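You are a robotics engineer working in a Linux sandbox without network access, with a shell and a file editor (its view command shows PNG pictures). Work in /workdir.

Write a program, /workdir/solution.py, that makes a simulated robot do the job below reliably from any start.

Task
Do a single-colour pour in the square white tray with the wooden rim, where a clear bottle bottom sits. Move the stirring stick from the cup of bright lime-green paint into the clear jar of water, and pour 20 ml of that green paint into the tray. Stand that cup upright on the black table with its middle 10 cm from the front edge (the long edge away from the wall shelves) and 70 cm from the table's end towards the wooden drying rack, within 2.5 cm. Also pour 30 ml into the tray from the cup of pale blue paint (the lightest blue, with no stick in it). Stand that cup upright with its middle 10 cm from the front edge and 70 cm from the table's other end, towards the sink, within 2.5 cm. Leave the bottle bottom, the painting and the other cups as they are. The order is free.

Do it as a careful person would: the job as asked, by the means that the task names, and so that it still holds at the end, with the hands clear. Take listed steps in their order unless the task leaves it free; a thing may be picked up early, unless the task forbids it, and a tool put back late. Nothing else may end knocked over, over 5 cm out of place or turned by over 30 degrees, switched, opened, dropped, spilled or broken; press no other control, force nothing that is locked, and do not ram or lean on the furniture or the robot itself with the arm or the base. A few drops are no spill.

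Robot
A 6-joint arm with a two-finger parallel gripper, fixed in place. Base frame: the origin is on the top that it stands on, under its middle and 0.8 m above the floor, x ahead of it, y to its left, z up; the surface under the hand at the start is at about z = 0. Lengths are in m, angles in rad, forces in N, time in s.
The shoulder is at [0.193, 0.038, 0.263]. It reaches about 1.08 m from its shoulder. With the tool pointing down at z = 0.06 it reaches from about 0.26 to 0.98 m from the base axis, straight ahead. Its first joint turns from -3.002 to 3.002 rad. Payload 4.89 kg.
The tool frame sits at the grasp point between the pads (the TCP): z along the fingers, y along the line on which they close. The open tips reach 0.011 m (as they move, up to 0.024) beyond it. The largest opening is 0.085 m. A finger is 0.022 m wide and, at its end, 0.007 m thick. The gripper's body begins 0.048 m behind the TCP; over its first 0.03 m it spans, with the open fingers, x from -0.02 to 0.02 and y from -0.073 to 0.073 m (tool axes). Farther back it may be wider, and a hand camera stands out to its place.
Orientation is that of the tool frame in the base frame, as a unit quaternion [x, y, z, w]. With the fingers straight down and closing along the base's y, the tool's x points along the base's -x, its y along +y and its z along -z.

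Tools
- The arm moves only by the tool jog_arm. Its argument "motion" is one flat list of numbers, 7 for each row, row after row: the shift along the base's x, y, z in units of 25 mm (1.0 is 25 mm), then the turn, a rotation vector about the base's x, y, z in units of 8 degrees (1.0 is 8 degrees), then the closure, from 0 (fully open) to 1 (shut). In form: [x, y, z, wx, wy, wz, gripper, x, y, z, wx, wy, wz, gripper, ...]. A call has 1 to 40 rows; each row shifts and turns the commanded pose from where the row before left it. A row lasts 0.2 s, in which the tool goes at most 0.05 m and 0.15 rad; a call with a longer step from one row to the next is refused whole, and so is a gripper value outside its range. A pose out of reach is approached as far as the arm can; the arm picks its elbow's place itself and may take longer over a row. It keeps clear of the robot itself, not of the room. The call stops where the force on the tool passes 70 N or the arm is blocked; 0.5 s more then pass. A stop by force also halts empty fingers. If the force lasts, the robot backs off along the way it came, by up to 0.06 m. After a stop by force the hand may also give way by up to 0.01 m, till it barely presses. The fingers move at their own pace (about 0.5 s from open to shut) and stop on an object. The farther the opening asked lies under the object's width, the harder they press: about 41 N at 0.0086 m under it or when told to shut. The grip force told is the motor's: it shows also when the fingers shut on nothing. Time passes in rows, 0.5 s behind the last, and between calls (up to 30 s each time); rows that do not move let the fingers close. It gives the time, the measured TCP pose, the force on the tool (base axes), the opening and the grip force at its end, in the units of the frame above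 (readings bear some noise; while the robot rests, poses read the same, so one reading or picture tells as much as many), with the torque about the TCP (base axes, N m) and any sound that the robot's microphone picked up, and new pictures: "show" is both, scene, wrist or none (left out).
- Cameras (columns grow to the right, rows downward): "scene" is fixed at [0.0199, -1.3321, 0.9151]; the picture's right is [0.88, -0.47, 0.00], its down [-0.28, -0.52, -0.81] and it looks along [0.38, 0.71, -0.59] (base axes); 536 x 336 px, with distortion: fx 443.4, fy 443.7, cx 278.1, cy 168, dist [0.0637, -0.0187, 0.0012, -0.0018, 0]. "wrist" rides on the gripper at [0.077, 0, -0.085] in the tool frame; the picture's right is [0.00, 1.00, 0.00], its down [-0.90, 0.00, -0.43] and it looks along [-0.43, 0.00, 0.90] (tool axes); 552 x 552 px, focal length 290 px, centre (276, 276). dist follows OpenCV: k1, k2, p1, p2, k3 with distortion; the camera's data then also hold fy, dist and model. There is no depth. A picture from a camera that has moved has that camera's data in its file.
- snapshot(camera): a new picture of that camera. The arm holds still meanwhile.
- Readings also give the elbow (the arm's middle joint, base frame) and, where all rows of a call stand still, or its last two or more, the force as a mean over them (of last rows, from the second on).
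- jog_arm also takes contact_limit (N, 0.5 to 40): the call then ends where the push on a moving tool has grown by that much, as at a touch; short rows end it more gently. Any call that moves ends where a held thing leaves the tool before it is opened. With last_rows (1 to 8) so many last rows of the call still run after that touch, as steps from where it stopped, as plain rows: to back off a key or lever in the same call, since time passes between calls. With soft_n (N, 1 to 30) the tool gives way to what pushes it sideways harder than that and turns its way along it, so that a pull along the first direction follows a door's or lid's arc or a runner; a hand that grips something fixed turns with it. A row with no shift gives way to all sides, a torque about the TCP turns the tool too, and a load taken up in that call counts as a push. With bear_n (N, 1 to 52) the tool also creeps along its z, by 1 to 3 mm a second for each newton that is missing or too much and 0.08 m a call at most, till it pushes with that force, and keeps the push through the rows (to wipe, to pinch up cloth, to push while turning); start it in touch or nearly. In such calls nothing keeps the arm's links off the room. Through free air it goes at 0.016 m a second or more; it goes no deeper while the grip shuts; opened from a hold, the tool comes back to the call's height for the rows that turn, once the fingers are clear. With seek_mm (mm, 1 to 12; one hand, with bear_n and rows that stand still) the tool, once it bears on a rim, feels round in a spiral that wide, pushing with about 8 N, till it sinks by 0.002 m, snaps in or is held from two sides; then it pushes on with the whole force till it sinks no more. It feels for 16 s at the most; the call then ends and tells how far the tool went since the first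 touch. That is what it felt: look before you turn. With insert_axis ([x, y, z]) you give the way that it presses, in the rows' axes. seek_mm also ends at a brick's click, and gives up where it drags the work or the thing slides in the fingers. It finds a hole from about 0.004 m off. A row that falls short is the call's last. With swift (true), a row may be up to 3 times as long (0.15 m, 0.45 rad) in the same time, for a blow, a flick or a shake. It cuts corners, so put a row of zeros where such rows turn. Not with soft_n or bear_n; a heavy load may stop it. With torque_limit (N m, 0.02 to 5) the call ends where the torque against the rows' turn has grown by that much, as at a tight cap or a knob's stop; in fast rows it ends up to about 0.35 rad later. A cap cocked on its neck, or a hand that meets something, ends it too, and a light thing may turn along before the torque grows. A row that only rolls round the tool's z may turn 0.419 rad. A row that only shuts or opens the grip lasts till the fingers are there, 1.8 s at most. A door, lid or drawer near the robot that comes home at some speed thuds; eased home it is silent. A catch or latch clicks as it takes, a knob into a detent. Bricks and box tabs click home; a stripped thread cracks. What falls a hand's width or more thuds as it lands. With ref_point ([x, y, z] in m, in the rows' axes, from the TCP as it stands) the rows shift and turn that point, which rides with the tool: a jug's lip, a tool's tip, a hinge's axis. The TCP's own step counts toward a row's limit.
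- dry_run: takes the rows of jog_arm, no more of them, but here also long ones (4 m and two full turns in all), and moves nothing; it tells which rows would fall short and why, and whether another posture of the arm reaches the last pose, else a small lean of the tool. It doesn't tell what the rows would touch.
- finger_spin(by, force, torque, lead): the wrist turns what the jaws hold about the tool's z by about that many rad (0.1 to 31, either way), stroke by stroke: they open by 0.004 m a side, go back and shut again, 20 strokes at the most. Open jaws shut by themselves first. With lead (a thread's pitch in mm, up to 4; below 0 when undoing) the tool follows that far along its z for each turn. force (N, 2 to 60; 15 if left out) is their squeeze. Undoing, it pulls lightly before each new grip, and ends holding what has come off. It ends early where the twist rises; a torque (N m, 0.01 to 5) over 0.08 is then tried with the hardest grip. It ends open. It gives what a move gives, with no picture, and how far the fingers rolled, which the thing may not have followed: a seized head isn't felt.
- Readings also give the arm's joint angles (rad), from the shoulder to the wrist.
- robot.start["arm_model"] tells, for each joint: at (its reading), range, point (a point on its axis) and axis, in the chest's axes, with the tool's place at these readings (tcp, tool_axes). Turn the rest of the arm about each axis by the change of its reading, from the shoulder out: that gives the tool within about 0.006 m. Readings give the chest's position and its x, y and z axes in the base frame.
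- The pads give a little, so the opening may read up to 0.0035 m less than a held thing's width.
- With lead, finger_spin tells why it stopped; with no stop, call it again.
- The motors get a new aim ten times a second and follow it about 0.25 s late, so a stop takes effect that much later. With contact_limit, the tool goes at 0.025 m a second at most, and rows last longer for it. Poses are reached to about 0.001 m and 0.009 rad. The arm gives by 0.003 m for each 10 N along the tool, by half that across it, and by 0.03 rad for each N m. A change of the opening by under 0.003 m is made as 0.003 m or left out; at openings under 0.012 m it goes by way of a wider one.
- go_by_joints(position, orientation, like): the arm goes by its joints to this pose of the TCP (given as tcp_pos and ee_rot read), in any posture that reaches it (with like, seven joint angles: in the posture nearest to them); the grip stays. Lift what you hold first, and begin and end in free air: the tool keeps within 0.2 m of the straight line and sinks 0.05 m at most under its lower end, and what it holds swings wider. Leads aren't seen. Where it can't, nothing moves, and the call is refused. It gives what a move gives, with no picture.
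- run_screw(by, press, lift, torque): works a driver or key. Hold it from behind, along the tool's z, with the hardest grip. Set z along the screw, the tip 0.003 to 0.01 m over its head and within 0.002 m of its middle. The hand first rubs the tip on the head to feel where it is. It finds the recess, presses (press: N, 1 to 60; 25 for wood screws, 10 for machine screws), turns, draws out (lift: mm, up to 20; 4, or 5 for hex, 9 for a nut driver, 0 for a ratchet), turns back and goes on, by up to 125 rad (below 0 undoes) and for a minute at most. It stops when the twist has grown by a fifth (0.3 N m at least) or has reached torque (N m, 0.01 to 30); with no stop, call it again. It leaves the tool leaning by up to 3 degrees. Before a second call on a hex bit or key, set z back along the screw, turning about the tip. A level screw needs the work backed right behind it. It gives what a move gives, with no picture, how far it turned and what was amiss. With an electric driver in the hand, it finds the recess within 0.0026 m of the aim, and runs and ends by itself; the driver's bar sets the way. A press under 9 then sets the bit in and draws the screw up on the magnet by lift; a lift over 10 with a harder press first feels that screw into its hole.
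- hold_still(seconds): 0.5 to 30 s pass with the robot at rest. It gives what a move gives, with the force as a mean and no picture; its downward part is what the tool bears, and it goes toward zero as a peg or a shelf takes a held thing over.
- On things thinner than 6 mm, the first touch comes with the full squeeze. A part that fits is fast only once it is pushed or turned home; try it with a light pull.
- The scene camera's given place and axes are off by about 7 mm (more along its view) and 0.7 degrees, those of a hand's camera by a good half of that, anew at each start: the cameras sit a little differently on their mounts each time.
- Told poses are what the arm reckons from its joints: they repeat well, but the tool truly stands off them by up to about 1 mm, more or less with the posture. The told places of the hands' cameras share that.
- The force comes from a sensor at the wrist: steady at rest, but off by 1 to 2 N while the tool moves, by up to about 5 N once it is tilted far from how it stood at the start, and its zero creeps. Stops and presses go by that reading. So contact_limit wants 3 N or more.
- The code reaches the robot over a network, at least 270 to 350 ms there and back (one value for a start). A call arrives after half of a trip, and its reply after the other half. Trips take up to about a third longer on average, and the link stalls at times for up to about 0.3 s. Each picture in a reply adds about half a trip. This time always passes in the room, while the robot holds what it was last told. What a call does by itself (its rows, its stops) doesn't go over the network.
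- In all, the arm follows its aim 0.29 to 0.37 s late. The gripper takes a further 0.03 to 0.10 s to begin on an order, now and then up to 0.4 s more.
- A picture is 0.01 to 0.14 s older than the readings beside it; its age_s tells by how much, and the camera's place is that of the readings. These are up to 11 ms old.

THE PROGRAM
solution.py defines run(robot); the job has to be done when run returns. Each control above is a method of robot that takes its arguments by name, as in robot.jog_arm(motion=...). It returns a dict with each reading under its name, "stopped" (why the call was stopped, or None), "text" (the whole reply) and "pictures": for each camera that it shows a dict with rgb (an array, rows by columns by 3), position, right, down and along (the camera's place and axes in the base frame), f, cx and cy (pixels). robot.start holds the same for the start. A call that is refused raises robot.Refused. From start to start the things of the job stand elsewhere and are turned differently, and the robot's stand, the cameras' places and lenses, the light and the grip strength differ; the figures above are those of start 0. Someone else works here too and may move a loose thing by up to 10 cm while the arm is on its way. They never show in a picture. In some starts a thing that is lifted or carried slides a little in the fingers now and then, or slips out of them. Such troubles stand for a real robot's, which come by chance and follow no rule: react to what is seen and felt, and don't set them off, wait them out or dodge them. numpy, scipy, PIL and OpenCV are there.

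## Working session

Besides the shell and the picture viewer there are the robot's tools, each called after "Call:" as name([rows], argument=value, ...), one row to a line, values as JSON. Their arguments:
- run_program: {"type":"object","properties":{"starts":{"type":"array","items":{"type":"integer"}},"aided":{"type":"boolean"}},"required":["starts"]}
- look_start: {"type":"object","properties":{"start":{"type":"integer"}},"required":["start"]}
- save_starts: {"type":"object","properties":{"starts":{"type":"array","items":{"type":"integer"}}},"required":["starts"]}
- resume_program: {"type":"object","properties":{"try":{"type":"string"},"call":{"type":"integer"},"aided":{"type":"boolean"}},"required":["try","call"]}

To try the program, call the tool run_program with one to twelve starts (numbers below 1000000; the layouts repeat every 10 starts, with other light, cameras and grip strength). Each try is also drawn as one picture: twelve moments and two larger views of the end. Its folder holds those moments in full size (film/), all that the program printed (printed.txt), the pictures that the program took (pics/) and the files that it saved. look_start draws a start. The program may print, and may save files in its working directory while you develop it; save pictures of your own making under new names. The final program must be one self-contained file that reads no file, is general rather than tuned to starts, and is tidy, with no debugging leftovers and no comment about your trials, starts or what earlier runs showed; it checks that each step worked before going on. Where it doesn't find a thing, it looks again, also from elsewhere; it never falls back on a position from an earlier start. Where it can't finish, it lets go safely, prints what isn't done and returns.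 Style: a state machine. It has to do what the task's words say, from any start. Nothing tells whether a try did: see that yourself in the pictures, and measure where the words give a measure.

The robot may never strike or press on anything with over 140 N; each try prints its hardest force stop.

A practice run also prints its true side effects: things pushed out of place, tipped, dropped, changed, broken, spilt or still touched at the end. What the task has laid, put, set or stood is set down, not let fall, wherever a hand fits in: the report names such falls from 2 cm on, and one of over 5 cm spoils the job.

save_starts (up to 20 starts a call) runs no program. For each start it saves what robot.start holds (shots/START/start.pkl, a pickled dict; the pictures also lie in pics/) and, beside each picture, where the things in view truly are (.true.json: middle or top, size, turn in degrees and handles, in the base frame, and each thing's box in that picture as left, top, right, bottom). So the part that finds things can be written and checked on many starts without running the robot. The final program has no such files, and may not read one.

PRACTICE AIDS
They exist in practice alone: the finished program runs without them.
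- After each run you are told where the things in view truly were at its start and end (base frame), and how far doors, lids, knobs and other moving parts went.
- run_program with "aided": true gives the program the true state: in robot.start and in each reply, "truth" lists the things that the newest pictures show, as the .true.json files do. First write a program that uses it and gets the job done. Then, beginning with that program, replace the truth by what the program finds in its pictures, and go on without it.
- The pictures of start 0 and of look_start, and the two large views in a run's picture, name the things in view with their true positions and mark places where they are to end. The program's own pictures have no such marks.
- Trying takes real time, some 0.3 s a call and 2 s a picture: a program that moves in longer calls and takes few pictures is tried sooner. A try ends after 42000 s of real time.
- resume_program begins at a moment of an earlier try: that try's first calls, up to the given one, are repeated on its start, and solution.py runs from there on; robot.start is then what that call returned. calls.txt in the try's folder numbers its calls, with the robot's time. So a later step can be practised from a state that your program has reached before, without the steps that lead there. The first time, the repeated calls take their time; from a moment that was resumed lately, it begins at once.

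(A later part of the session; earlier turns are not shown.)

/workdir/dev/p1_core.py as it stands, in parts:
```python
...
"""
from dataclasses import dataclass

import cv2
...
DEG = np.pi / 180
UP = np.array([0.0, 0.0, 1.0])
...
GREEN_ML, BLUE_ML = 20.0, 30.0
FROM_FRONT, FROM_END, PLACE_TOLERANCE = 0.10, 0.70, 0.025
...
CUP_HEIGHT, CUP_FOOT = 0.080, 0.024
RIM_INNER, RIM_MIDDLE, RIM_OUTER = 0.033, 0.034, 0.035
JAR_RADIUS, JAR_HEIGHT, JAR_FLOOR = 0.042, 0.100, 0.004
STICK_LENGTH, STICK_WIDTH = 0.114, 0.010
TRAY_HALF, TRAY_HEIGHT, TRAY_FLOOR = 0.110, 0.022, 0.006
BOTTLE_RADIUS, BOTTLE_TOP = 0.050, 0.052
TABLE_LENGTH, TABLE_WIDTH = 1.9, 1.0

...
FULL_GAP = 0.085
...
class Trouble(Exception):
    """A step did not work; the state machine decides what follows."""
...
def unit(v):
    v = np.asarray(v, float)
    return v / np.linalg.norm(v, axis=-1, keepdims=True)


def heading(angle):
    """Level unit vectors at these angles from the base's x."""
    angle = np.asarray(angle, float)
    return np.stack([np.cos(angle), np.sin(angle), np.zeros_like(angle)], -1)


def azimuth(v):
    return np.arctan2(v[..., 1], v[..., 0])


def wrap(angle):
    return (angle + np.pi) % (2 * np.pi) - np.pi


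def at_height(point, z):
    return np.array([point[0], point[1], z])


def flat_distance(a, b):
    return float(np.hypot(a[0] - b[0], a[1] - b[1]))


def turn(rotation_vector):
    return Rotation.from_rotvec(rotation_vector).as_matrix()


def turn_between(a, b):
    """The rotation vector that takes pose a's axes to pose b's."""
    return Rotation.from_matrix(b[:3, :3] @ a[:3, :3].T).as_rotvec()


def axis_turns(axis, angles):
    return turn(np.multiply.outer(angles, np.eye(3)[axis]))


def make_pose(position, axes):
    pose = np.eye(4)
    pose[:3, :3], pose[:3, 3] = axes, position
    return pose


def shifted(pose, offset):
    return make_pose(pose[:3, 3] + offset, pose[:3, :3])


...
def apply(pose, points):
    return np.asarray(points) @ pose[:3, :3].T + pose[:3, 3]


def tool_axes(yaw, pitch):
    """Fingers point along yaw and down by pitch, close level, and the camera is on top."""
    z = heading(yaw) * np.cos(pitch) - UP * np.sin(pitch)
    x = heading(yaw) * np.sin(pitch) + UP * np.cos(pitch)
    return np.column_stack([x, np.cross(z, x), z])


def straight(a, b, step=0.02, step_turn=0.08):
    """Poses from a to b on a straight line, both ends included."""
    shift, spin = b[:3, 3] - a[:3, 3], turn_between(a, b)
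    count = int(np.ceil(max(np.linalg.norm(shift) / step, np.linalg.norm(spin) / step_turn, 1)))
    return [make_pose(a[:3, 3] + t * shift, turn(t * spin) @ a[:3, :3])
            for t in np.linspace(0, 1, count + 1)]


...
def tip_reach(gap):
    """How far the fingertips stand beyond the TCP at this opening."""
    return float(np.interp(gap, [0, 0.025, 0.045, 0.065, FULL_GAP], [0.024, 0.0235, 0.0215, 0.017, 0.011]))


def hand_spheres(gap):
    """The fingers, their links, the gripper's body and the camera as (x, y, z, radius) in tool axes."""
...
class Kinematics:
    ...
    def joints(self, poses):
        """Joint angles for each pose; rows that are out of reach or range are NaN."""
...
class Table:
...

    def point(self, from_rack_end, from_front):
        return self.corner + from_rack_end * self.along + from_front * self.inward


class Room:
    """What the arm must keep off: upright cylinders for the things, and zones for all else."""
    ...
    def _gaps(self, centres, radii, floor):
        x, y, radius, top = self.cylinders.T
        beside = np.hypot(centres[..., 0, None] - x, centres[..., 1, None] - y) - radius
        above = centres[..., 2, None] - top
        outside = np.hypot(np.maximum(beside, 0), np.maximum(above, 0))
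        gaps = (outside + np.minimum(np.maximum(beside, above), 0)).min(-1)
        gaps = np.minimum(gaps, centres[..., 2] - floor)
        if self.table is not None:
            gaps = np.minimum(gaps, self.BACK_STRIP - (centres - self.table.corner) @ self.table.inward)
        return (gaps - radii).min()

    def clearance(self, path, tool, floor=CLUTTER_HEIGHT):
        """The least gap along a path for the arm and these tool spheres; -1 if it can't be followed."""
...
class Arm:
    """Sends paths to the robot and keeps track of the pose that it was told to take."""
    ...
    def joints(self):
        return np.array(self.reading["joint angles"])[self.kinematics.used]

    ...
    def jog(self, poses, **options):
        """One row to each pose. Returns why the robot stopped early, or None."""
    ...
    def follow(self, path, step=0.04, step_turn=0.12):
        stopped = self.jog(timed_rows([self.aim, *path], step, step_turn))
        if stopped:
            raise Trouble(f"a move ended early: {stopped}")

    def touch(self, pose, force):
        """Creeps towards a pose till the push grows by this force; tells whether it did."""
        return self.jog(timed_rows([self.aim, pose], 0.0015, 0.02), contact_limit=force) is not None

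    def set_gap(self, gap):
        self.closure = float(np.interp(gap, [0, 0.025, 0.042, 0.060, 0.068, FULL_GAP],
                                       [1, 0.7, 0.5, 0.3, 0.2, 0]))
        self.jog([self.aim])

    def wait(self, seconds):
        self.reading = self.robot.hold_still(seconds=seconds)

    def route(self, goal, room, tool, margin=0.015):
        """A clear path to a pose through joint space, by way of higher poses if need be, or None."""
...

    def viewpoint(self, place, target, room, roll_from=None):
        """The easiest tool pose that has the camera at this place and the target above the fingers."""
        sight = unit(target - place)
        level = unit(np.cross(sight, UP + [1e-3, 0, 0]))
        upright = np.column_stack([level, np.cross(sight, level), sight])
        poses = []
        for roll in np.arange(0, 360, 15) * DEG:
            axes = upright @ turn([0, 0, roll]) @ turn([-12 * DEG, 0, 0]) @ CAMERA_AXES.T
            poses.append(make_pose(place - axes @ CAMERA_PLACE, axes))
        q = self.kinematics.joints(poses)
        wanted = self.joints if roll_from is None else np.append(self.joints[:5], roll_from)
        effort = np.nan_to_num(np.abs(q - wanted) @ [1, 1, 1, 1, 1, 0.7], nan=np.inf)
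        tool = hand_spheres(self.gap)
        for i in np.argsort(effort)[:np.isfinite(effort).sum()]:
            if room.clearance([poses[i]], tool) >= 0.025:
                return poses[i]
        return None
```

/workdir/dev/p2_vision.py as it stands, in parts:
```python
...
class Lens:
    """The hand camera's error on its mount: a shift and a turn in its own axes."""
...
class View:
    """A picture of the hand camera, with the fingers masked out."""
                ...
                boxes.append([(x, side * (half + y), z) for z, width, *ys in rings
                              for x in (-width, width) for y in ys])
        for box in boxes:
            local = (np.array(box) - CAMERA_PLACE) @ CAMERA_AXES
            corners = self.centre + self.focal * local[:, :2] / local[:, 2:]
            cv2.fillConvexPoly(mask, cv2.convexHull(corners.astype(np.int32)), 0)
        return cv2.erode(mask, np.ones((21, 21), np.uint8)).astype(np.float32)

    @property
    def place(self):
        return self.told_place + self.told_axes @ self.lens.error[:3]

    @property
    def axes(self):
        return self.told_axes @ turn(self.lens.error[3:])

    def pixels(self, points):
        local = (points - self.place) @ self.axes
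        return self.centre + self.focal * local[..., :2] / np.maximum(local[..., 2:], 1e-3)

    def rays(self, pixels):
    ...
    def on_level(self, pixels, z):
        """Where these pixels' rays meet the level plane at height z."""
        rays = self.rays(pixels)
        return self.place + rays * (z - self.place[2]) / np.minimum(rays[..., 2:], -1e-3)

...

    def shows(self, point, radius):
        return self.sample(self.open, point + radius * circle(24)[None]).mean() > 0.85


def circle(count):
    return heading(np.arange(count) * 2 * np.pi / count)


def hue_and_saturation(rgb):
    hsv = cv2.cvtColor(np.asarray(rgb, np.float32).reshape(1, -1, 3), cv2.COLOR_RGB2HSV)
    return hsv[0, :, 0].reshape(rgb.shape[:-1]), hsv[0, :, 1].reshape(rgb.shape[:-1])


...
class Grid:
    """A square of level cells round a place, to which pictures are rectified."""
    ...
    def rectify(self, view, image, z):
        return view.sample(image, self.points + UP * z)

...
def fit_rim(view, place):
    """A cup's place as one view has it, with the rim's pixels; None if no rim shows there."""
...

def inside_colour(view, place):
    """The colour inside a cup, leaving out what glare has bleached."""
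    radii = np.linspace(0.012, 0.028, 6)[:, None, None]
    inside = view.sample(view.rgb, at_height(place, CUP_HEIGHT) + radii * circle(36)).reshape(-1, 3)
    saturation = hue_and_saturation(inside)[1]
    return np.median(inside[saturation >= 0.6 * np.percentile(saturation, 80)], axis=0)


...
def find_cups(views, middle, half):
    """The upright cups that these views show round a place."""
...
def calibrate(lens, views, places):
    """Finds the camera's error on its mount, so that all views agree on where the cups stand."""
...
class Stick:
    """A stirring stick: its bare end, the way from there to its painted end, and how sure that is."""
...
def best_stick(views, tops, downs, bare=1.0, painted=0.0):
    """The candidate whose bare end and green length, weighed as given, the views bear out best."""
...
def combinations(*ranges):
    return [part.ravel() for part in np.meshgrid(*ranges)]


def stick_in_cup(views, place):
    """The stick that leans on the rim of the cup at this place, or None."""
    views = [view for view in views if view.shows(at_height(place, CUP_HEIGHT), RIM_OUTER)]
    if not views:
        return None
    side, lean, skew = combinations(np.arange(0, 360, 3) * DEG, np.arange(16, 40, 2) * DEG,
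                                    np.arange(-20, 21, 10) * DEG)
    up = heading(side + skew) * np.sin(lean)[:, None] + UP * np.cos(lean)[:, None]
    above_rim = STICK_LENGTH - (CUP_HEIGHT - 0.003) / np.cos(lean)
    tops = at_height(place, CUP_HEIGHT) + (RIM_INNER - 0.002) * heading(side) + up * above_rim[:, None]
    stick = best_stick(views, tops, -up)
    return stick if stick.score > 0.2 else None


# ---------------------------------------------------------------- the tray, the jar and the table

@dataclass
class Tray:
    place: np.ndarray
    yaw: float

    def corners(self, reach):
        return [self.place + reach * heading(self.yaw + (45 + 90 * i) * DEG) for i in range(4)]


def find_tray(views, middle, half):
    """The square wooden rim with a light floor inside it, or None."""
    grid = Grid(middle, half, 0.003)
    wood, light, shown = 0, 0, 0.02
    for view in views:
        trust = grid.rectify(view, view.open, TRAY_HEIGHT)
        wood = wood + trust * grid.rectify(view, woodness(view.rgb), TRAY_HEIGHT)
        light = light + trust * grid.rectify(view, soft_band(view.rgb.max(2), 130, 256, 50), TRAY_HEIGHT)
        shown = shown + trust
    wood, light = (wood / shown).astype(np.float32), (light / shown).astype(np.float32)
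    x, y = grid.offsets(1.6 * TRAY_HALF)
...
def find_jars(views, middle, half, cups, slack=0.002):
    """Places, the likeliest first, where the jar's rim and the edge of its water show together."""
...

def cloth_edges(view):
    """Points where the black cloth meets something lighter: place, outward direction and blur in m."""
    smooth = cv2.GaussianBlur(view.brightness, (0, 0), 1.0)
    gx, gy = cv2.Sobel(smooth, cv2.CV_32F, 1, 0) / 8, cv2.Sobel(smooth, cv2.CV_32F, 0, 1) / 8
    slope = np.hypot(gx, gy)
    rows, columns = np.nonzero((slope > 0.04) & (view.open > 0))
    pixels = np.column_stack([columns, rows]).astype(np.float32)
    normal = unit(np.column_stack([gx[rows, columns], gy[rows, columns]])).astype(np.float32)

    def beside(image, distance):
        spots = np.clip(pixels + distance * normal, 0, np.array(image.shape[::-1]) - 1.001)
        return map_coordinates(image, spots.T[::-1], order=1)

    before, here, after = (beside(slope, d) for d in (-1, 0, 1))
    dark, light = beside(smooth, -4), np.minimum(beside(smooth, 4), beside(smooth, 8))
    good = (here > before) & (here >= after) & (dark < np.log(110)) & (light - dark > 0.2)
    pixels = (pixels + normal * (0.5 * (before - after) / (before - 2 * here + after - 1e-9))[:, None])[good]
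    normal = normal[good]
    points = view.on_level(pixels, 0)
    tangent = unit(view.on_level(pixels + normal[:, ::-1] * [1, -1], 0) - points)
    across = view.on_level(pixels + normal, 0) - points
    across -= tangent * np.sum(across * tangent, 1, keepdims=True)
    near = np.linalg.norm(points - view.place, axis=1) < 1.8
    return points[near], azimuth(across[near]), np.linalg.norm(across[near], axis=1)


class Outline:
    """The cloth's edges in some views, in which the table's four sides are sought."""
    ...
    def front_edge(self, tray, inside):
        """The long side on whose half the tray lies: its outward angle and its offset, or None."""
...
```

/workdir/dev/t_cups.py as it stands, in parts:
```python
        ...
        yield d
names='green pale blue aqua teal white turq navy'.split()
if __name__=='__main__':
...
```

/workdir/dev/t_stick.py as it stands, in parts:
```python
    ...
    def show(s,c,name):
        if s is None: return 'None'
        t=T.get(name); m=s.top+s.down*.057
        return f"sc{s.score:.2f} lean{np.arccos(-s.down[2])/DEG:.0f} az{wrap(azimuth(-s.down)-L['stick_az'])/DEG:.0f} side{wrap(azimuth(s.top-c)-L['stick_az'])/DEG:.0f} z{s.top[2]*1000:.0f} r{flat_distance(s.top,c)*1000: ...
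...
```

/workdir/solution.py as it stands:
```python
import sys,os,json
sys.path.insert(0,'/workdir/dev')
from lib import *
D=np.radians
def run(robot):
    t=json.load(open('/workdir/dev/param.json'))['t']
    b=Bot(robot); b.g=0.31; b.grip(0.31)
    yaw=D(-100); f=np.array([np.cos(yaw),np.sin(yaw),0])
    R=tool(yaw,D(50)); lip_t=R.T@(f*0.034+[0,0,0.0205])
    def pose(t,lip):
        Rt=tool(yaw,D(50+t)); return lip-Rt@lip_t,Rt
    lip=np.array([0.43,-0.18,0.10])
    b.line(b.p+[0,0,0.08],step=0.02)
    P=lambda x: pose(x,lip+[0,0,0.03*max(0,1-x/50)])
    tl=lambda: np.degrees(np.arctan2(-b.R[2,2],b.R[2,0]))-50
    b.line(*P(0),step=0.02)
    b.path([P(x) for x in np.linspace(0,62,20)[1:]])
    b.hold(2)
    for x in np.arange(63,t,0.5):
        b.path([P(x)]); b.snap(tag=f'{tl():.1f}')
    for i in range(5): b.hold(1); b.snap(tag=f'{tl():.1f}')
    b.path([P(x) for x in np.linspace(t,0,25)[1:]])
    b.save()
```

```bash
cd /workdir; python - <<'E'
s=open('dev/p2_vision.py').read()
s=s.replace('''    side, lean, skew = combinations(np.arange(0, 360, 3) * DEG, np.arange(16, 40, 2) * DEG,
                                    np.arange(-20, 21, 10) * DEG)
    up = heading(side + skew) * np.sin(lean)[:, None] + UP * np.cos(lean)[:, None]
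''','''    side, lean = combinations(np.arange(0, 360, 2) * DEG, np.arange(14, 40) * DEG)
    up = leaning(side, lean)
''')
s=s.replace('''    return stick if stick.score > 0.2 else None

''','''    return stick if stick.score > 0.2 else None


def stick_in_hand(view, expected, closing):
    """The held stick, which may have slid and swung between the pads since it was as expected, or None."""
    swing, slide, aside = combinations(np.arange(-40, 41, 1) * DEG, np.arange(-0.008, 0.016, 0.002),
                                       np.arange(-0.008, 0.009, 0.002))
    downs = turn(np.outer(swing, closing)) @ expected.down
    tops = expected.top + slide[:, None] * downs + np.outer(aside, np.cross(closing, expected.down))
    stick = best_stick([view], tops, downs, bare=0, painted=1)
    return stick if stick.score > 0.25 else None


def stick_in_jar(views, jar):
    """The stick that stands or leans in the jar, or None."""
    side, out, foot_side, foot_out = combinations(np.arange(0, 360, 8) * DEG, np.arange(0, 0.045, 0.006),
                                                  np.arange(0, 360, 20) * DEG, np.arange(0, 0.04, 0.009))
    feet = at_height(jar, JAR_FLOOR) + foot_out[:, None] * heading(foot_side)
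    span = at_height(jar, JAR_FLOOR) + out[:, None] * heading(side) - feet
    span[:, 2] = np.sqrt(STICK_LENGTH ** 2 - np.sum(span ** 2, 1))
    stick = best_stick(views, feet + span, -span / STICK_LENGTH, painted=1)
    return stick if stick.score > 0.15 else None

''')
s=s.replace('''    def shows(self, point, radius):''','''    def relative_to(self, pose):
        """The same picture with its camera told in another frame, and nothing masked."""
        view, inverse = copy(self), np.linalg.inv(pose)
        view.told_place, view.told_axes = apply(inverse, self.told_place), inverse[:3, :3] @ self.told_axes
        view.open = np.ones_like(self.open)
        return view

    def hide(self, points):
        outline = cv2.convexHull(np.clip(self.pixels(points), -1e4, 1e4).astype(np.int32))
        cv2.fillConvexPoly(self.open, outline, 0)

    def shows(self, point, radius):''')
s=s.replace('''def inside_colour(view, place):''','''def held_cup_offset(view, cup_pose):
    """How far a held cup lies off this pose, in its own axes; None if its rim doesn't show."""
    fits = [(fit, dz) for dz in np.arange(-0.016, 0.017, 0.004)
            if (fit := fit_rim(view.relative_to(cup_pose @ make_pose(dz * UP, np.eye(3))), np.zeros(3)))]
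    (place, pixels), dz = max(fits, key=lambda pair: len(pair[0][1]), default=((None, []), 0))
    if len(pixels) == 0:
        return None
    local = view.relative_to(cup_pose)

    def misfit(offset):
        points = local.on_level(pixels, CUP_HEIGHT + offset[2])
        return 1000 * (np.hypot(*(points[:, :2] - offset[:2]).T) - RIM_MIDDLE)

    return least_squares(misfit, at_height(place, dz), loss="cauchy", f_scale=0.3, x_scale=0.001).x


def inside_colour(view, place):''')
s=s.replace('''def cloth_edges(view):''','''def puddle_area(view, tray, landing, hue):
    """The area of paint of this hue on the tray's floor, on the landing point's side."""
    grid = Grid(tray.place, 1.45 * TRAY_HALF, 0.001)
    offset = grid.points - tray.place
    out = np.maximum(np.abs(offset @ heading(tray.yaw)), np.abs(offset @ heading(tray.yaw + np.pi / 2)))
    floor = ((out < TRAY_HALF - 0.004) & (np.linalg.norm(offset, axis=-1) > BOTTLE_FOOT)
             & (offset @ unit(landing - tray.place) > -0.02))
    z = TRAY_FLOOR + PUDDLE_DEPTH / 2
    rgb, shown = grid.rectify(view, view.rgb, z), grid.rectify(view, view.open, z) > 0.99
    hues, saturation = hue_and_saturation(rgb)
    paint = floor & shown & (np.abs(hues - hue) < 30) & (saturation > 0.1)
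    paint = cv2.morphologyEx(paint.astype(np.uint8), cv2.MORPH_OPEN, cv2.getStructuringElement(cv2.MORPH_ELLIPSE, (11, 11)))
    if not paint.any():
        return 0.0
    cv2.fillConvexPoly(paint, cv2.convexHull(cv2.findNonZero(paint)), 1)
    return float((paint * floor).sum()) * grid.cell ** 2


def cloth_edges(view):''')
open('dev/p2_vision.py','w').write(s)
s=open('dev/p1_core.py').read()
s=s.replace('from dataclasses import dataclass\n','from copy import copy\nfrom dataclasses import dataclass\n')
s=s.replace('BOTTLE_RADIUS, BOTTLE_TOP = 0.050, 0.052\n','BOTTLE_RADIUS, BOTTLE_FOOT, BOTTLE_TOP = 0.050, 0.046, 0.052\nPUDDLE_DEPTH = 0.0038\n')
s=s.replace('''def azimuth(v):''','''def leaning(side, lean):
    """Unit vectors that lean from the upright by these angles towards these headings."""
    lean = np.asarray(lean, float)[..., None]
    return heading(side) * np.sin(lean) + UP * np.cos(lean)


def azimuth(v):''')
s=s.replace('''    def viewpoint(self, place, target, room, roll_from=None):''','''    def level_route(self, start, goal, room, tool, margin=0.008):
        """A clear path round the base on which the tool turns about the upright alone, or None."""
        twist = turn_between(start, goal)[2]
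        a, b = start[:3, 3], goal[:3, 3]
        t = np.linspace(0, 1, 50)
        for detour in (0, 0.12, 0.25, 0.4, -0.12):
            radius = (1 - t) * np.hypot(*a[:2]) + t * np.hypot(*b[:2]) - detour * np.minimum(1, 2 * np.sin(np.pi * t))
            points = (radius[:, None] * heading((1 - t) * azimuth(a) + t * azimuth(b))
                      + np.outer((1 - t) * a[2] + t * b[2], UP))
            for angle in (twist, twist - np.copysign(2 * np.pi, twist)):
                path = [make_pose(point, spin @ start[:3, :3]) for point, spin in zip(points, axis_turns(2, t * angle))]
                if room.clearance(path, tool) >= margin:
                    return path + [goal]
        return None

    def viewpoint(self, place, target, room, roll_from=None):''')
s=s.replace('''    def point(self, from_rack_end, from_front):''','''    def depth(self, points):
        """How far these points lie behind the front edge."""
        return (points - self.corner) @ self.inward

    def point(self, from_rack_end, from_front):''')
s=s.replace('self.BACK_STRIP - (centres - self.table.corner) @ self.table.inward','self.BACK_STRIP - self.table.depth(centres)')
open('dev/p1_core.py','w').write(s)
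E
cat > dev/p3_scene.py <<'E'
from p2_vision import *  # dev


# ---------------------------------------------------------------- what is known of the scene

class Scene:
    """The things on the table, and the looks by which they are found and followed."""

    def __init__(self, arm):
        self.arm, self.lens = arm, Lens()
        self.cups, self.jar, self.tray, self.table = [], None, None, None
        self.overviews = []

    def room(self, without=None):
        if self.table is None:
            return Room(self.arm.kinematics, [(0, 0, 3, 0.18)])
        cylinders = [(*self.tray.place[:2], BOTTLE_RADIUS, BOTTLE_TOP)]
        if self.jar is not None and without is not self.jar:
            cylinders.append((*self.jar[:2], JAR_RADIUS + 0.004, STICK_LENGTH + 0.006))
        for cup in self.cups:
            if cup is without:
                continue
            known = cup.stick or cup.bare
            cylinders.append((*cup.place[:2], *((RIM_OUTER, CUP_HEIGHT) if known else (0.05, STICK_LENGTH))))
            if cup.stick:
                cylinders.append((*cup.stick.top[:2], 0.008, cup.stick.top[2] + 0.002))
        return Room(self.arm.kinematics, cylinders, self.table)

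    def snap(self):
        return View(self.arm.robot.snapshot(camera="wrist")["pictures"]["wrist"], self.lens, self.arm.gap)

    def look(self, place, target, roll_from=None):
        """A view from this place, or None if the camera can't get there."""
        room = self.room()
        pose = self.arm.viewpoint(place, target, room, roll_from)
        path = pose is not None and self.arm.route(pose, room, hand_spheres(self.arm.gap))
        if not path:
            return None
        self.arm.follow(path)
        return self.snap()

    def look_round(self, point, count, height=0.27, first=0):
        """Views of a point from several sides."""
        sides, views = np.roll([75, -75, 180, 120, -120, 150, -150, 0], -first) * DEG, []
        for distance in (height / 3, height / 1.5):
            for side in sides:
                if len(views) < count:
                    place = at_height(point, height) + distance * heading(azimuth(point) + side)
                    views += filter(None, [self.look(place, at_height(point, CUP_HEIGHT))])
        if not views:
            raise Trouble("the camera can't get near")
        return views

    # The survey.

    def survey(self):
        """Finds the tray, the table's sides and the cups, with more and more views till all have shown."""
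        camera = self.arm.robot.start["pictures"]["scene"]
        centre = azimuth(camera["position"] - camera["along"] * camera["position"][2] / camera["along"][2])
        middle, reach = 0.6 * heading(centre), 0.75
        for fan in ((28, 0, -28), (-56, 14, 56), (84, -14, -84)):
            for side in np.array(fan) * DEG:
                out, height, ahead = (0.42, 0.62, 0.58) if abs(side) > 20 * DEG else (0.62, 0.58, 0.8)
                self.overviews += filter(None, [self.look(out * heading(centre + side) + height * UP,
                                                          ahead * heading(centre + 0.8 * side),
                                                          np.clip(1.5 * side, -0.7, 0.7))])
            self._settle_lens(self.overviews, middle, reach)
            self.tray = find_tray(self.overviews, middle, reach)
            front = self.tray and Outline(self.overviews).front_edge(self.tray, self._on_table())
            if front:
                break
        else:
            raise Trouble("the tray or the table's front edge was not found")
        for attempt in range(3):
            self._look_at_ends(front, attempt)
            self._settle_lens(self.overviews, middle, reach)
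            if self.measure_table():
                self.cups = [cup for cup in self.cups if self.in_work_area(cup.place)]
                return
        raise Trouble("the table's ends were not found")

    def _on_table(self):
        return [np.zeros(3), self.tray.place]

    def _settle_lens(self, views, middle, reach):
        cups = find_cups(views, middle, reach)
        if cups:
            calibrate(self.lens, views, [cup.place for cup in cups])
        self.cups = find_cups(views, middle, reach)

    def _look_at_ends(self, front, attempt):
        """Looks both ways along the table, with the camera over the stretch that is known to be table."""
        angle, offset = front
        line = (offset - (0.5, 0.35, 0.42)[attempt] * TABLE_WIDTH) * heading(angle)
        towards_tray = heading(angle + np.pi / 2) * np.sign(self.tray.place @ heading(angle + np.pi / 2))
        stations = [place for along in np.arange(0.1, 0.8, 0.05)
                    if 0.38 < np.linalg.norm(place := line + along * towards_tray) < 0.75]
        for way, places in ((-1, stations), (1, stations[::-1])):
            for place in places:
                view = self.look(place + (0.6 + 0.05 * attempt) * UP, place + way * (0.45 + 0.3 * attempt) * towards_tray)
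                if view:
                    self.overviews.append(view)
                    break

    def measure_table(self):
        outline = Outline(self.overviews)
        front = outline.front_edge(self.tray, self._on_table())
        table = front and outline.table(front, self._on_table())
        self.table = table or self.table
        return bool(table)

    def in_work_area(self, place):
        along = (place - self.table.corner) @ self.table.along
        return 0 < self.table.depth(place) < Room.BACK_STRIP and 0 < along < self.table.length

    def sweep(self, attempt):
        """Views from half height over the whole work area, for things that the survey has missed."""
        views = []
        for along in np.arange(0.2, self.table.length - 0.1, 0.3):
            target = self.table.point(along, 0.35)
            if 0.3 < np.linalg.norm(target) < 1.15:
                side = azimuth(target) + np.pi + (0.7, -0.7, 0)[attempt % 3]
                views += filter(None, [self.look(target + 0.15 * heading(side) + 0.48 * UP, target)])
        self.note_cups(views, self.table.point(self.table.length / 2, 0.35), self.table.length / 2)
        return views

    # Single things.

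    def note_cups(self, views, middle, half):
        """Brings the list of cups up to date with these views; returns those that they show."""
        found = [cup for cup in find_cups(views, middle, half) if self.in_work_area(cup.place)
                 and (self.jar is None or flat_distance(cup.place, self.jar) > 0.04)]
        missing = [known for known in self.cups
                   if all(flat_distance(known.place, cup.place) > 0.03 for cup in found)]
        seen = []
        for cup in found:
            same = ([known for known in self.cups if flat_distance(known.place, cup.place) <= 0.03]
                    or sorted((known for known in missing if colour_distance(known, cup) < 1
                               and flat_distance(known.place, cup.place) < 0.25),
                              key=lambda known: colour_distance(known, cup)))
            if same:
                known = same[0]
                missing = [other for other in missing if other is not known]
                known.place, known.hue, known.saturation, known.whiteness = (
                    cup.place, cup.hue, cup.saturation, cup.whiteness)
            else:
                known = cup
                self.cups.append(cup)
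            known.stick = stick_in_cup(views, known.place)
            seen.append(known)
        return seen

    def inspect(self, cup):
        """Finds a cup anew from close by, wherever it has been moved; returns the views."""
        for attempt in range(4):
            aim, close = cup.place, attempt % 2 == 0
            views = self.look_round(aim, 2, 0.27 if close else 0.42, first=attempt)
            if cup in self.note_cups(views, aim, 0.15 if close else 0.3) and close:
                if flat_distance(aim, cup.place) > 0.04:
                    views = self.look_round(cup.place, 2)
                    self.note_cups(views, cup.place, 0.15)
                cup.bare = cup.stick is None
                return views
        self.cups.remove(cup)
        raise Trouble("a cup is no longer where it stood")

    def find_cup(self, choose):
        """The cup that this rule picks from all cups, once a close look has borne the choice out."""
        for attempt in range(4):
            cup = choose(self.cups)
            if cup is None:
                self.sweep(attempt)
                continue
            views = self.inspect(cup)
            if choose(self.cups) is cup:
                return cup, views
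        raise Trouble("the cup was not found")

    def jar_near(self, views, place, half, least=0.45):
        jars = find_jars(views, place, half, self.cups)
        return jars[0][1] if jars and jars[0][0] > least else None

    def find_jar(self):
        """Looks closely at the likeliest places till one holds the jar; returns the views."""
        middle, views = self.table.point(self.table.length / 2, 0.35), self.overviews
        places = [] if self.jar is None else [self.jar]
        for attempt in range(3):
            places += [place for _, place in find_jars(views, middle, self.table.length / 2, self.cups, 0.004)
                       if self.in_work_area(place) and 0.25 < np.linalg.norm(place) < 1.15][:3]
            for place in places:
                close = self.look_round(place, 2, first=attempt)
                jar = self.jar_near(close, place, 0.14)
                if jar is not None:
                    self.jar = jar
                    self.cups = [cup for cup in self.cups if flat_distance(cup.place, jar) > 0.05]
                    return close
            places, views = [], self.sweep(attempt)
        raise Trouble("the jar was not found")


def colour_distance(a, b):
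    return np.hypot((a.hue - b.hue) / 15, (a.saturation - b.saturation) / 0.2)


def lime_green(cups):
    return max((cup for cup in cups if 75 < cup.hue < 135 and cup.saturation > 0.5),
               key=lambda cup: cup.saturation, default=None)


def pale_blue(cups):
    return min((cup for cup in cups if 183 < cup.hue < 228 and 0.2 < cup.saturation < 0.65 and not cup.stick),
               key=lambda cup: cup.saturation, default=None)
E
cat > dev/p4_job.py <<'E'
from p3_scene import *  # dev


# ---------------------------------------------------------------- ways to hold things

STICK_GAP = 0.025       # the opening with which the stick is approached and let go
STICK_OVERLAP = 0.015   # how much of its bare end the pads cover
GRIP_HEIGHT = 0.059     # of the TCP over a cup's foot
CARRY_HEIGHT = 0.135    # of what hangs from the hand over the table
POUR_HEIGHT = 0.068     # of the tilted cup's lowest point
LANDING = 0.088         # from the tray's middle to where the paint lands
FIRST_TILT, LAST_TILT = 45 * DEG, 100 * DEG


def stick_frame(stick):
    """A pose at the stick's top, with z along it and y through its flat faces."""
    width = unit(np.cross(UP, stick.down))
    return make_pose(stick.top, np.column_stack([width, np.cross(stick.down, width), stick.down]))


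def stick_spheres(grip):
    """The stick in the tool's axes; grip is the tool's pose in the stick's frame."""
    points = apply(np.linalg.inv(grip), np.outer(np.linspace(0.02, STICK_LENGTH - 0.005, 6), UP))
    return np.column_stack([points, np.full(len(points), 0.006)])


def stick_grips():
    """Poses of the tool in the stick's frame that pinch its bare end by the flat faces, the straightest first."""
    for swing in np.array([0, 15, -15, 30, -30]) * DEG:
        for flip in (0, np.pi):
            axes = turn([0, swing, 0]) @ turn([0, 0, flip])
            back = tip_reach(0) + 0.008 * abs(np.sin(swing))
            yield make_pose(STICK_OVERLAP * UP - back * axes[:, 2], axes)


def jar_paths(jar, grip, room):
    """Clear paths that lower the held stick, leaning a little, till its foot is just over the jar's floor."""
    for side in np.arange(0, 360, 15) * DEG:
        up = leaning(side, 12 * DEG)
        foot = at_height(jar, JAR_FLOOR + 0.006) - 0.02 * heading(side)
        low = stick_frame(Stick(foot + STICK_LENGTH * up, -up)) @ grip
        path = straight(shifted(low, CARRY_HEIGHT * UP), low)
        if room.clearance(path, hand_spheres(STICK_GAP)) > 0.01:
            yield path


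class CupHold:
    """A cup between the fingers. Its frame lies under its foot, with x towards the lip that pours."""

    def __init__(self, pitch):
        self.grip = make_pose(GRIP_HEIGHT * UP, tool_axes(0, pitch))

    def cup_pose(self, tool_pose):
        return tool_pose @ np.linalg.inv(self.grip)

    def upright(self, foot, yaw):
        return make_pose(foot, turn(yaw * UP)) @ self.grip

    def tilted(self, landing, yaw, tilt):
        """The tool's pose that has the lip over the landing point."""
        axes = turn(yaw * UP) @ turn([0, tilt, 0])
        lip = np.array([RIM_MIDDLE, 0, CUP_HEIGHT])
        drop = max(0, (axes @ (lip - [CUP_FOOT, 0, 0]))[2])
        return make_pose(at_height(landing, POUR_HEIGHT + drop) - axes @ lip, axes) @ self.grip

    def outline(self, tool_pose):
        rings = [(RIM_OUTER + 0.003) * circle(24) + CUP_HEIGHT * UP, (CUP_FOOT + 0.003) * circle(24)]
        return apply(self.cup_pose(tool_pose), np.concatenate(rings))

    def spheres(self):
        """The hand and the cup, in the tool's axes."""
        rings = [(radius - 0.008) * circle(10) + z * UP for radius, z in ((0.025, 0.006), (0.03, 0.04), (0.036, 0.074))]
        centres = apply(np.linalg.inv(self.grip), np.concatenate(rings))
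        return np.concatenate([hand_spheres(2 * RIM_INNER), np.column_stack([centres, np.full(len(centres), 0.008)])])

    def standing_yaws(self, place, room):
        """Headings with which the open hand can go down round a cup at this place, the freest first."""
        options = []
        for yaw in np.arange(0, 360, 7.5) * DEG:
            path = straight(self.upright(at_height(place, CARRY_HEIGHT), yaw), self.upright(place, yaw))
            gap = room.clearance(path, hand_spheres(FULL_GAP), floor=0)
            if gap > 0.002:
                options.append((min(gap, 0.02) - 0.001 * abs(abs(wrap(yaw - azimuth(place))) - 50 * DEG), yaw))
        return [yaw for _, yaw in sorted(options, reverse=True)]

    def pour_spots(self, tray, room, taken):
        """Landing points and headings along the tray's diagonals that the arm can pour at, far from those taken."""
        def closeness(landing):
            return -round(min((flat_distance(landing, other) for other in taken), default=0), 1)

        tool = self.spheres()
        for skew in np.array([0, 15, -15, 30, -30]) * DEG:
            for landing in sorted(tray.corners(LANDING), key=closeness):
                if all(flat_distance(landing, other) > 1.8 * LANDING for other in taken):
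                    for yaw in azimuth(tray.place - landing) + skew + np.array([0, np.pi]):
                        path = [self.tilted(landing, yaw, tilt) for tilt in np.linspace(0, LAST_TILT, 21)]
                        if room.clearance([shifted(path[0], (CARRY_HEIGHT - POUR_HEIGHT) * UP), *path], tool) > 0.008:
                            yield landing, yaw


# ---------------------------------------------------------------- the state machine

@dataclass
class Portion:
    """One paint's share of the job."""
    name: str
    choose: object
    volume: float
    towards_sink: bool
    poured: float = 0.0
    measured_out: bool = False
    placed: bool = False
    troubles: int = 0
    landing: object = None      # in the tray's frame


class Job:
    """Each state is a method that does one step, checks it and returns the next state."""

    PATIENCE = 5

    def __init__(self, robot):
        self.arm = Arm(robot)
        self.scene = Scene(self.arm)
        self.portions = [Portion("green", lime_green, GREEN_ML, False), Portion("pale blue", pale_blue, BLUE_ML, True)]
        self.stick_in_jar, self.stick_troubles = False, 0
        self.portion = self.cup = self.hold = self.stick_grip = None

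    def run(self):
        state = self.survey
        while state:
            try:
                state = state()
            except Trouble as trouble:
                print(f"{state.__name__}: {trouble}")
                state = self.recover

    def survey(self):
        self.scene.survey()
        views = self.scene.find_jar() + self.scene.find_cup(lime_green)[1]
        calibrate(self.scene.lens, self.scene.overviews + views, [cup.place for cup in self.scene.cups])
        self.scene.measure_table()
        return self.choose_step

    def choose_step(self):
        self.portion = None
        if not self.stick_in_jar and self.stick_troubles < self.PATIENCE:
            return self.pick_stick
        for portion in self.portions:
            blocked = portion.choose is lime_green and not self.stick_in_jar
            if not (portion.measured_out and portion.placed) and portion.troubles < self.PATIENCE and not blocked:
                self.portion = portion
                return self.pick_cup
        return self.finish

    # The stick.

    def pick_stick(self):
        arm, scene = self.arm, self.scene
        cup, _ = scene.find_cup(lime_green)
        if cup.stick is None:
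            raise Trouble("there is no stick in the green cup")
        arm.set_gap(STICK_GAP)
        frame, tool = stick_frame(cup.stick), hand_spheres(STICK_GAP)
        for grip in stick_grips():
            pinch = frame @ grip
            near = shifted(pinch, -0.05 * pinch[:3, 2])
            out = shifted(pinch, -0.06 * cup.stick.down)
            lift = straight(pinch, out) + straight(out, shifted(out, (CARRY_HEIGHT - 0.05) * UP))
            if (scene.room(cup).clearance(straight(near, pinch) + lift, tool) > 0.005
                    and next(jar_paths(scene.jar, grip, scene.room(scene.jar)), None)
                    and (path := arm.route(near, scene.room(), tool))):
                break
        else:
            raise Trouble("the stick can't be reached")
        arm.follow(path)
        if not self.stick_still_there(cup):
            return self.pick_stick
        arm.follow([pinch], step=0.008)
        arm.set_gap(0)
        self.stick_grip = grip
        arm.follow(lift, step=0.012)
        cup.stick, cup.bare = None, True
        self.check_stick_held()
        return self.put_stick

    def stick_still_there(self, cup):
        stick = stick_in_cup([self.scene.snap()], cup.place)
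        print("  stick again", stick and np.round([stick.score, *(stick.top - cup.stick.top)], 4))  # dev
        return stick is not None and np.linalg.norm(stick.top - cup.stick.top) < 0.008

    def check_stick_held(self):
        """Looks at the stick in the fingers and notes how it lies there now; returns the view."""
        view, pose = self.scene.snap(), self.arm.pose
        frame = pose @ np.linalg.inv(self.stick_grip)
        stick = stick_in_hand(view, Stick(frame[:3, 3], frame[:3, 2]), frame[:3, 1])
        print("  held stick", self.arm.gap, stick and np.round([stick.score, *apply(np.linalg.inv(frame), [stick.top, stick.foot]).ravel()], 4))  # dev
        if stick is None:
            self.stick_grip = None
            raise Trouble("the stick is not in the fingers")
        frame = make_pose(stick.top, np.column_stack([np.cross(frame[:3, 1], stick.down), frame[:3, 1], stick.down]))
        self.stick_grip = np.linalg.inv(frame) @ pose
        return view

    def put_stick(self):
        arm, scene = self.arm, self.scene
        for _ in range(4):
            tool = np.concatenate([hand_spheres(0), stick_spheres(self.stick_grip)])
            paths = list(jar_paths(scene.jar, self.stick_grip, scene.room(scene.jar)))
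            paths.sort(key=lambda path: np.abs(arm.kinematics.joints(path[0]) - arm.joints).sum())
            descent, path = next(((descent, path) for descent in paths
                                  if (path := arm.route(descent[0], scene.room(), tool, 0.008))), (None, None))
            if path is None:
                raise Trouble("the jar can't be reached")
            arm.follow(path, step=0.03, step_turn=0.1)
            aimed, grip = scene.jar, self.stick_grip
            jar = scene.jar_near([self.check_stick_held()], aimed, 0.14, 0.35)
            print("  jar again", jar is not None and jar - aimed)  # dev
            if jar is None:
                raise Trouble("the jar is not under the stick")
            scene.jar = jar
            feet = [apply(np.linalg.inv(g), STICK_LENGTH * UP) for g in (grip, self.stick_grip)]
            if flat_distance(jar, aimed) < 0.007 and np.linalg.norm(feet[0] - feet[1]) < 0.008:
                break
        arm.follow(descent, step=0.012)
        arm.set_gap(STICK_GAP)
        self.stick_grip = None
        arm.follow([shifted(arm.aim, 0.08 * UP)], step=0.015)
        arm.set_gap(FULL_GAP)
        return self.check_stick

    def check_stick(self):
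        views = self.scene.find_jar()
        stick = stick_in_jar(views, self.scene.jar)
        print("  stick in jar", stick)  # dev
        if stick is None:
            raise Trouble("the stick does not show in the jar")
        self.stick_in_jar = True
        return self.choose_step

    # The cups.

    def goal(self):
        table = self.scene.table
        return table.point(table.length - FROM_END if self.portion.towards_sink else FROM_END, FROM_FRONT)

    def pour_spots(self, hold):
        tray, frame = self.scene.tray, self.scene.tray.frame
        taken = [apply(frame, other.landing) for other in self.portions if other is not self.portion and other.poured]
        for landing, yaw in hold.pour_spots(tray, self.scene.room(self.cup), taken):
            if not self.portion.poured or flat_distance(landing, apply(frame, self.portion.landing)) < 0.03:
                yield landing, yaw

    def pick_cup(self):
        arm, scene = self.arm, self.scene
        self.cup, _ = scene.find_cup(self.portion.choose)
        cup, room, tool = self.cup, scene.room(self.cup), hand_spheres(FULL_GAP)
        for hold in map(CupHold, np.array([50, 45, 55, 40, 60]) * DEG):
            if hold.standing_yaws(self.goal(), room) and (self.portion.measured_out or next(self.pour_spots(hold), None)):
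                yaw, path = next(((yaw, path) for yaw in hold.standing_yaws(cup.place, room) if (path := arm.route(
                    hold.upright(at_height(cup.place, 0.09), yaw), scene.room(), tool))), (None, None))
                if path:
                    break
        else:
            raise Trouble("the cup can't be reached")
        arm.follow(path)
        fit = fit_rim(scene.snap(), cup.place)
        print("  cup again", fit and fit[0] - cup.place, "yaw", np.degrees(wrap(yaw - scene.table.along[1] * 0 - azimuth(scene.table.along))), hold.grip[:3, 2])  # dev
        if fit is None or flat_distance(fit[0], cup.place) > 0.006:
            return self.pick_cup
        cup.place = fit[0]
        arm.follow([hold.upright(at_height(cup.place, 0.07), yaw), hold.upright(cup.place, yaw)], step=0.012)
        for gap in (0.0615, 0.058, 0.0545):
            arm.set_gap(gap)
            print("  grip", arm.gap, arm.squeeze)  # dev
            if arm.squeeze > 11:
                break
        self.hold = hold
        self.check_cup_held()
        arm.follow([shifted(arm.aim, CARRY_HEIGHT * UP)], step=0.012)
        self.check_cup_held()
        return self.stand_cup if self.portion.measured_out else self.pour

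    def check_cup_held(self):
        """Looks at the cup in the fingers and notes how it lies there now; returns the view without it."""
        view, pose = self.scene.snap(), self.arm.pose
        offset = held_cup_offset(view, self.hold.cup_pose(pose))
        print("  held cup", self.arm.gap, self.arm.squeeze, offset is not None and np.round(offset * 1000, 1))  # dev
        if offset is None or self.arm.squeeze < 3:
            self.hold = None
            raise Trouble("the cup is not in the fingers")
        self.hold.grip = shifted(self.hold.grip, -offset)
        view.hide(self.hold.outline(pose))
        return view

    def carry(self, goals):
        """Carries the upright cup to the first of these (label, pose) pairs that it can; returns the label."""
        room, tool = self.scene.room(self.cup), self.hold.spheres()
        for label, pose in goals:
            if room.clearance([pose], tool) > 0.008 and (path := self.arm.level_route(self.arm.aim, pose, room, tool)):
                self.arm.follow(path, step=0.03, step_turn=0.1)
                return label
        raise Trouble("there is no way to carry the cup")

    def find_tray_again(self):
        scene, hold = self.scene, self.hold
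        now = azimuth(hold.cup_pose(self.arm.aim)[:3, 0])
        yaws = sorted(np.arange(0, 360, 15) * DEG, key=lambda yaw: abs(wrap(yaw - now)))
        for distance in (0.25, 0.3, 0.22):
            yaw = self.carry((yaw, hold.upright(at_height(scene.tray.place - distance * heading(yaw), CARRY_HEIGHT + 0.03), yaw))
                             for yaw in yaws)
            tray = find_tray([self.check_cup_held()], scene.tray.place, 0.3)
            print("  tray", tray)  # dev
            if tray:
                tray.yaw = scene.tray.yaw + wrap(4 * (tray.yaw - scene.tray.yaw)) / 4
                scene.tray = tray
                return
            yaws = [other for other in yaws if abs(wrap(other - yaw)) > 40 * DEG]
        raise Trouble("the tray was not found")

    def pour(self):
        arm, scene, hold, portion = self.arm, self.scene, self.hold, self.portion
        self.find_tray_again()
        raised = (CARRY_HEIGHT - POUR_HEIGHT) * UP
        landing, yaw = self.carry(((landing, yaw), shifted(hold.tilted(landing, yaw, 0), raised))
                                  for landing, yaw in self.pour_spots(hold))
        portion.landing = apply(np.linalg.inv(scene.tray.frame), landing)
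        print("  pour", landing, np.degrees(wrap(yaw - azimuth(scene.tray.place - landing))), portion.landing)  # dev
        self.check_cup_held()

        def swing(start, end, step_turn):
            arm.follow([hold.tilted(landing, yaw, tilt) for tilt in np.linspace(start, end, 12)], 0.012, step_turn)

        def measure():
            view = scene.snap()
            view.hide(hold.outline(arm.pose))
            return 1e6 * PUDDLE_DEPTH * puddle_area(view, scene.tray, landing, self.cup.hue)

        swing(0, FIRST_TILT, 0.08)
        tilt, flow, clock = FIRST_TILT, 0.0, arm.reading["time"]
        while tilt < LAST_TILT:
            left = portion.volume - portion.poured
            if left < 1.5 * flow or (left < 2.5 and flow < 0.2):
                break
            if portion.poured < 0.5:
                tilt += (3 if tilt < 55 * DEG else 1.5) * DEG
            elif flow < 1.6:
                tilt += 0.8 * DEG
            arm.jog([hold.tilted(landing, yaw, tilt)])
            volume = measure()
            flow = (volume - portion.poured) / (arm.reading["time"] - clock)
            portion.poured, clock = volume, arm.reading["time"]
            print(f"    {clock:.1f} tilt {np.degrees(tilt):.1f} volume {volume:.1f} flow {flow:.2f}")  # dev
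        swing(tilt, tilt - 15 * DEG, 0.05)
        arm.wait(2)
        portion.poured, portion.measured_out = measure(), True
        print("  poured", portion.poured)  # dev
        swing(tilt - 15 * DEG, 0, 0.08)
        arm.follow([shifted(arm.aim, raised)], step=0.02)
        return self.stand_cup

    def stand_cup(self):
        arm, hold, goal = self.arm, self.hold, self.goal()
        self.check_cup_held()
        yaw = self.carry((yaw, hold.upright(at_height(goal, CARRY_HEIGHT), yaw))
                         for yaw in hold.standing_yaws(goal, self.scene.room(self.cup)))
        self.check_cup_held()
        arm.follow([hold.upright(at_height(goal, 0.008), yaw)], step=0.015)
        touched = arm.touch(hold.upright(at_height(goal, -0.008), yaw), 4)
        print("  set down", touched, hold.cup_pose(arm.pose)[:3, 3] - goal)  # dev
        arm.set_gap(FULL_GAP)
        self.hold, self.cup.place = None, goal
        arm.follow([shifted(arm.aim, 0.1 * UP)], step=0.015)
        return self.check_cup

    def check_cup(self):
        fit = fit_rim(self.scene.snap(), self.cup.place)
        if fit is None:
            self.scene.inspect(self.cup)
        else:
            self.cup.place = fit[0]
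        print("  stands", self.cup.place - self.goal(), self.goal())  # dev
        if flat_distance(self.cup.place, self.goal()) > PLACE_TOLERANCE / 2:
            raise Trouble("the cup stands off its place")
        self.portion.placed = True
        return self.choose_step

    # The ends.

    def recover(self):
        return None

    def finish(self):
        self.arm.follow([shifted(self.arm.aim, 0.08 * UP)])
        return None


def run(robot):
    Job(robot).run()
E
python - <<'E'
s=open('/workdir/dev/p2_vision.py').read()
s=s.replace('''    def corners(self, reach):''','''    @property
    def frame(self):
        return make_pose(self.place, turn(self.yaw * UP))

    def corners(self, reach):''')
open('/workdir/dev/p2_vision.py','w').write(s)
E
cat > dev/build.sh <<'E'
#!/bin/sh
# build.sh [final] [tail.py]: solution.py from the parts; "final" drops the lines marked dev
cd /workdir/dev
if [ "$1" = final ]; then cat p1_core.py p2_vision.py p3_scene.py p4_job.py | grep -v '# dev$' > ../solution.py
else cat p1_core.py p2_vision.py p3_scene.py p4_job.py $1 | grep -v 'import \*  # dev$' > ../solution.py; fi
python -c "import ast;ast.parse(open('/workdir/solution.py').read())" && wc -l ../solution.py
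E
chmod +x dev/build.sh; dev/build.sh
```

```text
1531 ../solution.py
```

Call:
run_program(starts=[1])

```text
start 1: the program ran to its end; ended at 457 s after 244 calls; force stops 0; side effects: none; picture: runs/011_start1/film.png
truly, at the start (base frame, m): green stirring stick middle [0.569, -0.086, 0.053], turned -60.0 degrees; rinse water jar middle [0.453, -0.34, 0.05], turned 50.0 degrees; green paint cup middle [0.563, -0.076, 0.04], turned -45.0 degrees; lipped pouring panel middle [0.552, -0.509, 0.011], turned -45.0 degrees; painting table middle [0.778, -0.283, -0.4], turned -45.0 degrees; pale blue paint cup middle [0.924, -0.451, 0.04], turned -45.0 degrees; painted bottle bottom middle [0.662, 0.003, 0.023], turned -28.0 degrees; wet painting middle [0.747, -0.242, 0.015], turned -43.0 degrees; turquoise stirring stick middle [0.381, 0.017, 0.053], turned 58.0 degrees; turquoise paint cup middle [0.375, 0.007, 0.04], turned -45.0 degrees; navy stirring stick middle [0.326, 0.128, 0.053], turned 105.0 degrees; navy paint cup middle [0.329, 0.117, 0.04], turned -45.0 degrees
truly, at the end (base frame, m): green stirring stick middle [0.455, -0.34, 0.05], turned -39.0 degrees; rinse water jar middle [0.453, -0.34, 0.05], turned 50.0 degrees; green paint cup middle [0.316, -0.389, 0.04], turned 38.0 degrees; lipped pouring panel middle [0.552, -0.509, 0.011], turned -45.0 degrees; painting table middle [0.778, -0.283, -0.4], turned -45.0 degrees; pale blue paint cup middle [0.67, -0.744, 0.04], turned -76.0 degrees; painting spatula middle [0.82, -0.493, 0.01], turned -124.0 degrees; aqua paint cup middle [0.9, -0.623, 0.04], turned -45.0 degrees; spare bottle bottom middle [0.551, -0.508, 0.029], turned -45.0 degrees; blue paint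 cup middle [0.911, -0.54, 0.04], turned -45.0 degrees
truly, parts that move: spinner plate turns from 0 (shut) to 360 (open) degrees: 0 at the start, 0 to 0 on the way, 0 at the end
00
    271.1 tilt 72.0 volume 0.0 flow 0.00
    272.8 tilt 73.5 volume 0.0 flow 0.00
    274.6 tilt 75.0 volume 3.0 flow 1.68
    276.4 tilt 75.0 volume 8.2 flow 2.85
    278.1 tilt 75.0 volume 11.3 flow 1.86
    279.9 tilt 75.0 volume 14.0 flow 1.48
    281.7 tilt 75.8 volume 15.8 flow 1.02
    283.4 tilt 76.6 volume 17.1 flow 0.77
    285.1 tilt 77.4 volume 18.2 flow 0.63
    286.9 tilt 78.2 volume 19.8 flow 0.89
  poured 22.454199999999997
  held cup 0.062 17.8 [ 0.1 -0.   0.2]
  held cup 0.062 16.7 [ 0. -0.  0.]
  set down True [ 0.00016333  0.00017202 -0.00291958]
  stands [ 9.03416183e-05 -1.18505269e-03  0.00000000e+00] [ 0.31474035 -0.38961469  0.        ]
  cup again [-0.00024501  0.00074309  0.        ] yaw -22.374714818447554 [ 0.64278761  0.         -0.76604444]
  grip 0.0636 7.7
  grip 0.0624 21.2
  held cup 0.0624 21.2 [ 2.4  0.9 -7. ]
  held cup 0.0624 21.1 [-1.3  0.2  3.6]
  held cup 0.0624 20.6 [ 0.7 -0.6 -1.4]
  tray Tray(place=array([ 0.55244829, -0.51269952,  0.        ]), yaw=np.float64(0.7853981633974483))
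  pour [ 0.64044829 -0.51269952  0.        ] -150.00000000000003 [ 0.0622254 -0.0622254  0.       ]
  held cup 0.062 20.8 [-0.1  0.1 -0.8]
    373.0 tilt 48.0 volume 0.0 flow 0.00
    374.8 tilt 51.0 volume 0.0 flow 0.00
    376.5 tilt 54.0 volume 0.0 flow 0.00
    378.3 tilt 57.0 volume 0.0 flow 0.00
    380.0 tilt 58.5 volume 0.0 flow 0.00
    381.8 tilt 60.0 volume 0.0 flow 0.00
    383.6 tilt 61.5 volume 0.0 flow 0.00
    385.3 tilt 63.0 volume 0.0 flow 0.00
    387.1 tilt 64.5 volume 0.0 flow 0.00
    388.8 tilt 66.0 volume 0.0 flow 0.00
    390.6 tilt 67.5 volume 0.0 flow 0.00
    392.4 tilt 69.0 volume 0.7 flow 0.39
    394.1 tilt 69.8 volume 10.3 flow 5.65
    395.9 tilt 69.8 volume 9.9 flow -0.21
    397.7 tilt 70.6 volume 11.3 flow 0.75
    399.5 tilt 71.4 volume 12.2 flow 0.52
    401.3 tilt 72.2 volume 13.1 flow 0.52
    403.0 tilt 73.0 volume 14.3 flow 0.66
    404.8 tilt 73.8 volume 15.0 flow 0.39
    406.7 tilt 74.6 volume 15.9 flow 0.50
    408.4 tilt 75.4 volume 16.6 flow 0.40
    410.2 tilt 76.2 volume 14.4 flow -1.21
    412.0 tilt 77.0 volume 16.8 flow 1.35
    413.7 tilt 77.8 volume 23.4 flow 3.88
    415.5 tilt 77.8 volume 19.2 flow -2.33
    417.3 tilt 78.6 volume 25.6 flow 3.55
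  poured 12.901
  held cup 0.0624 20.5 [ 0.1 -0.3  0.1]
  held cup 0.0624 20.3 [-0.2  0.3  0.6]
  set down True [ 0.00018668  0.00023108 -0.00368494]
  stands [-0.00082422  0.00157253  0.        ] [ 0.67051896 -0.74695263  0.        ]
```

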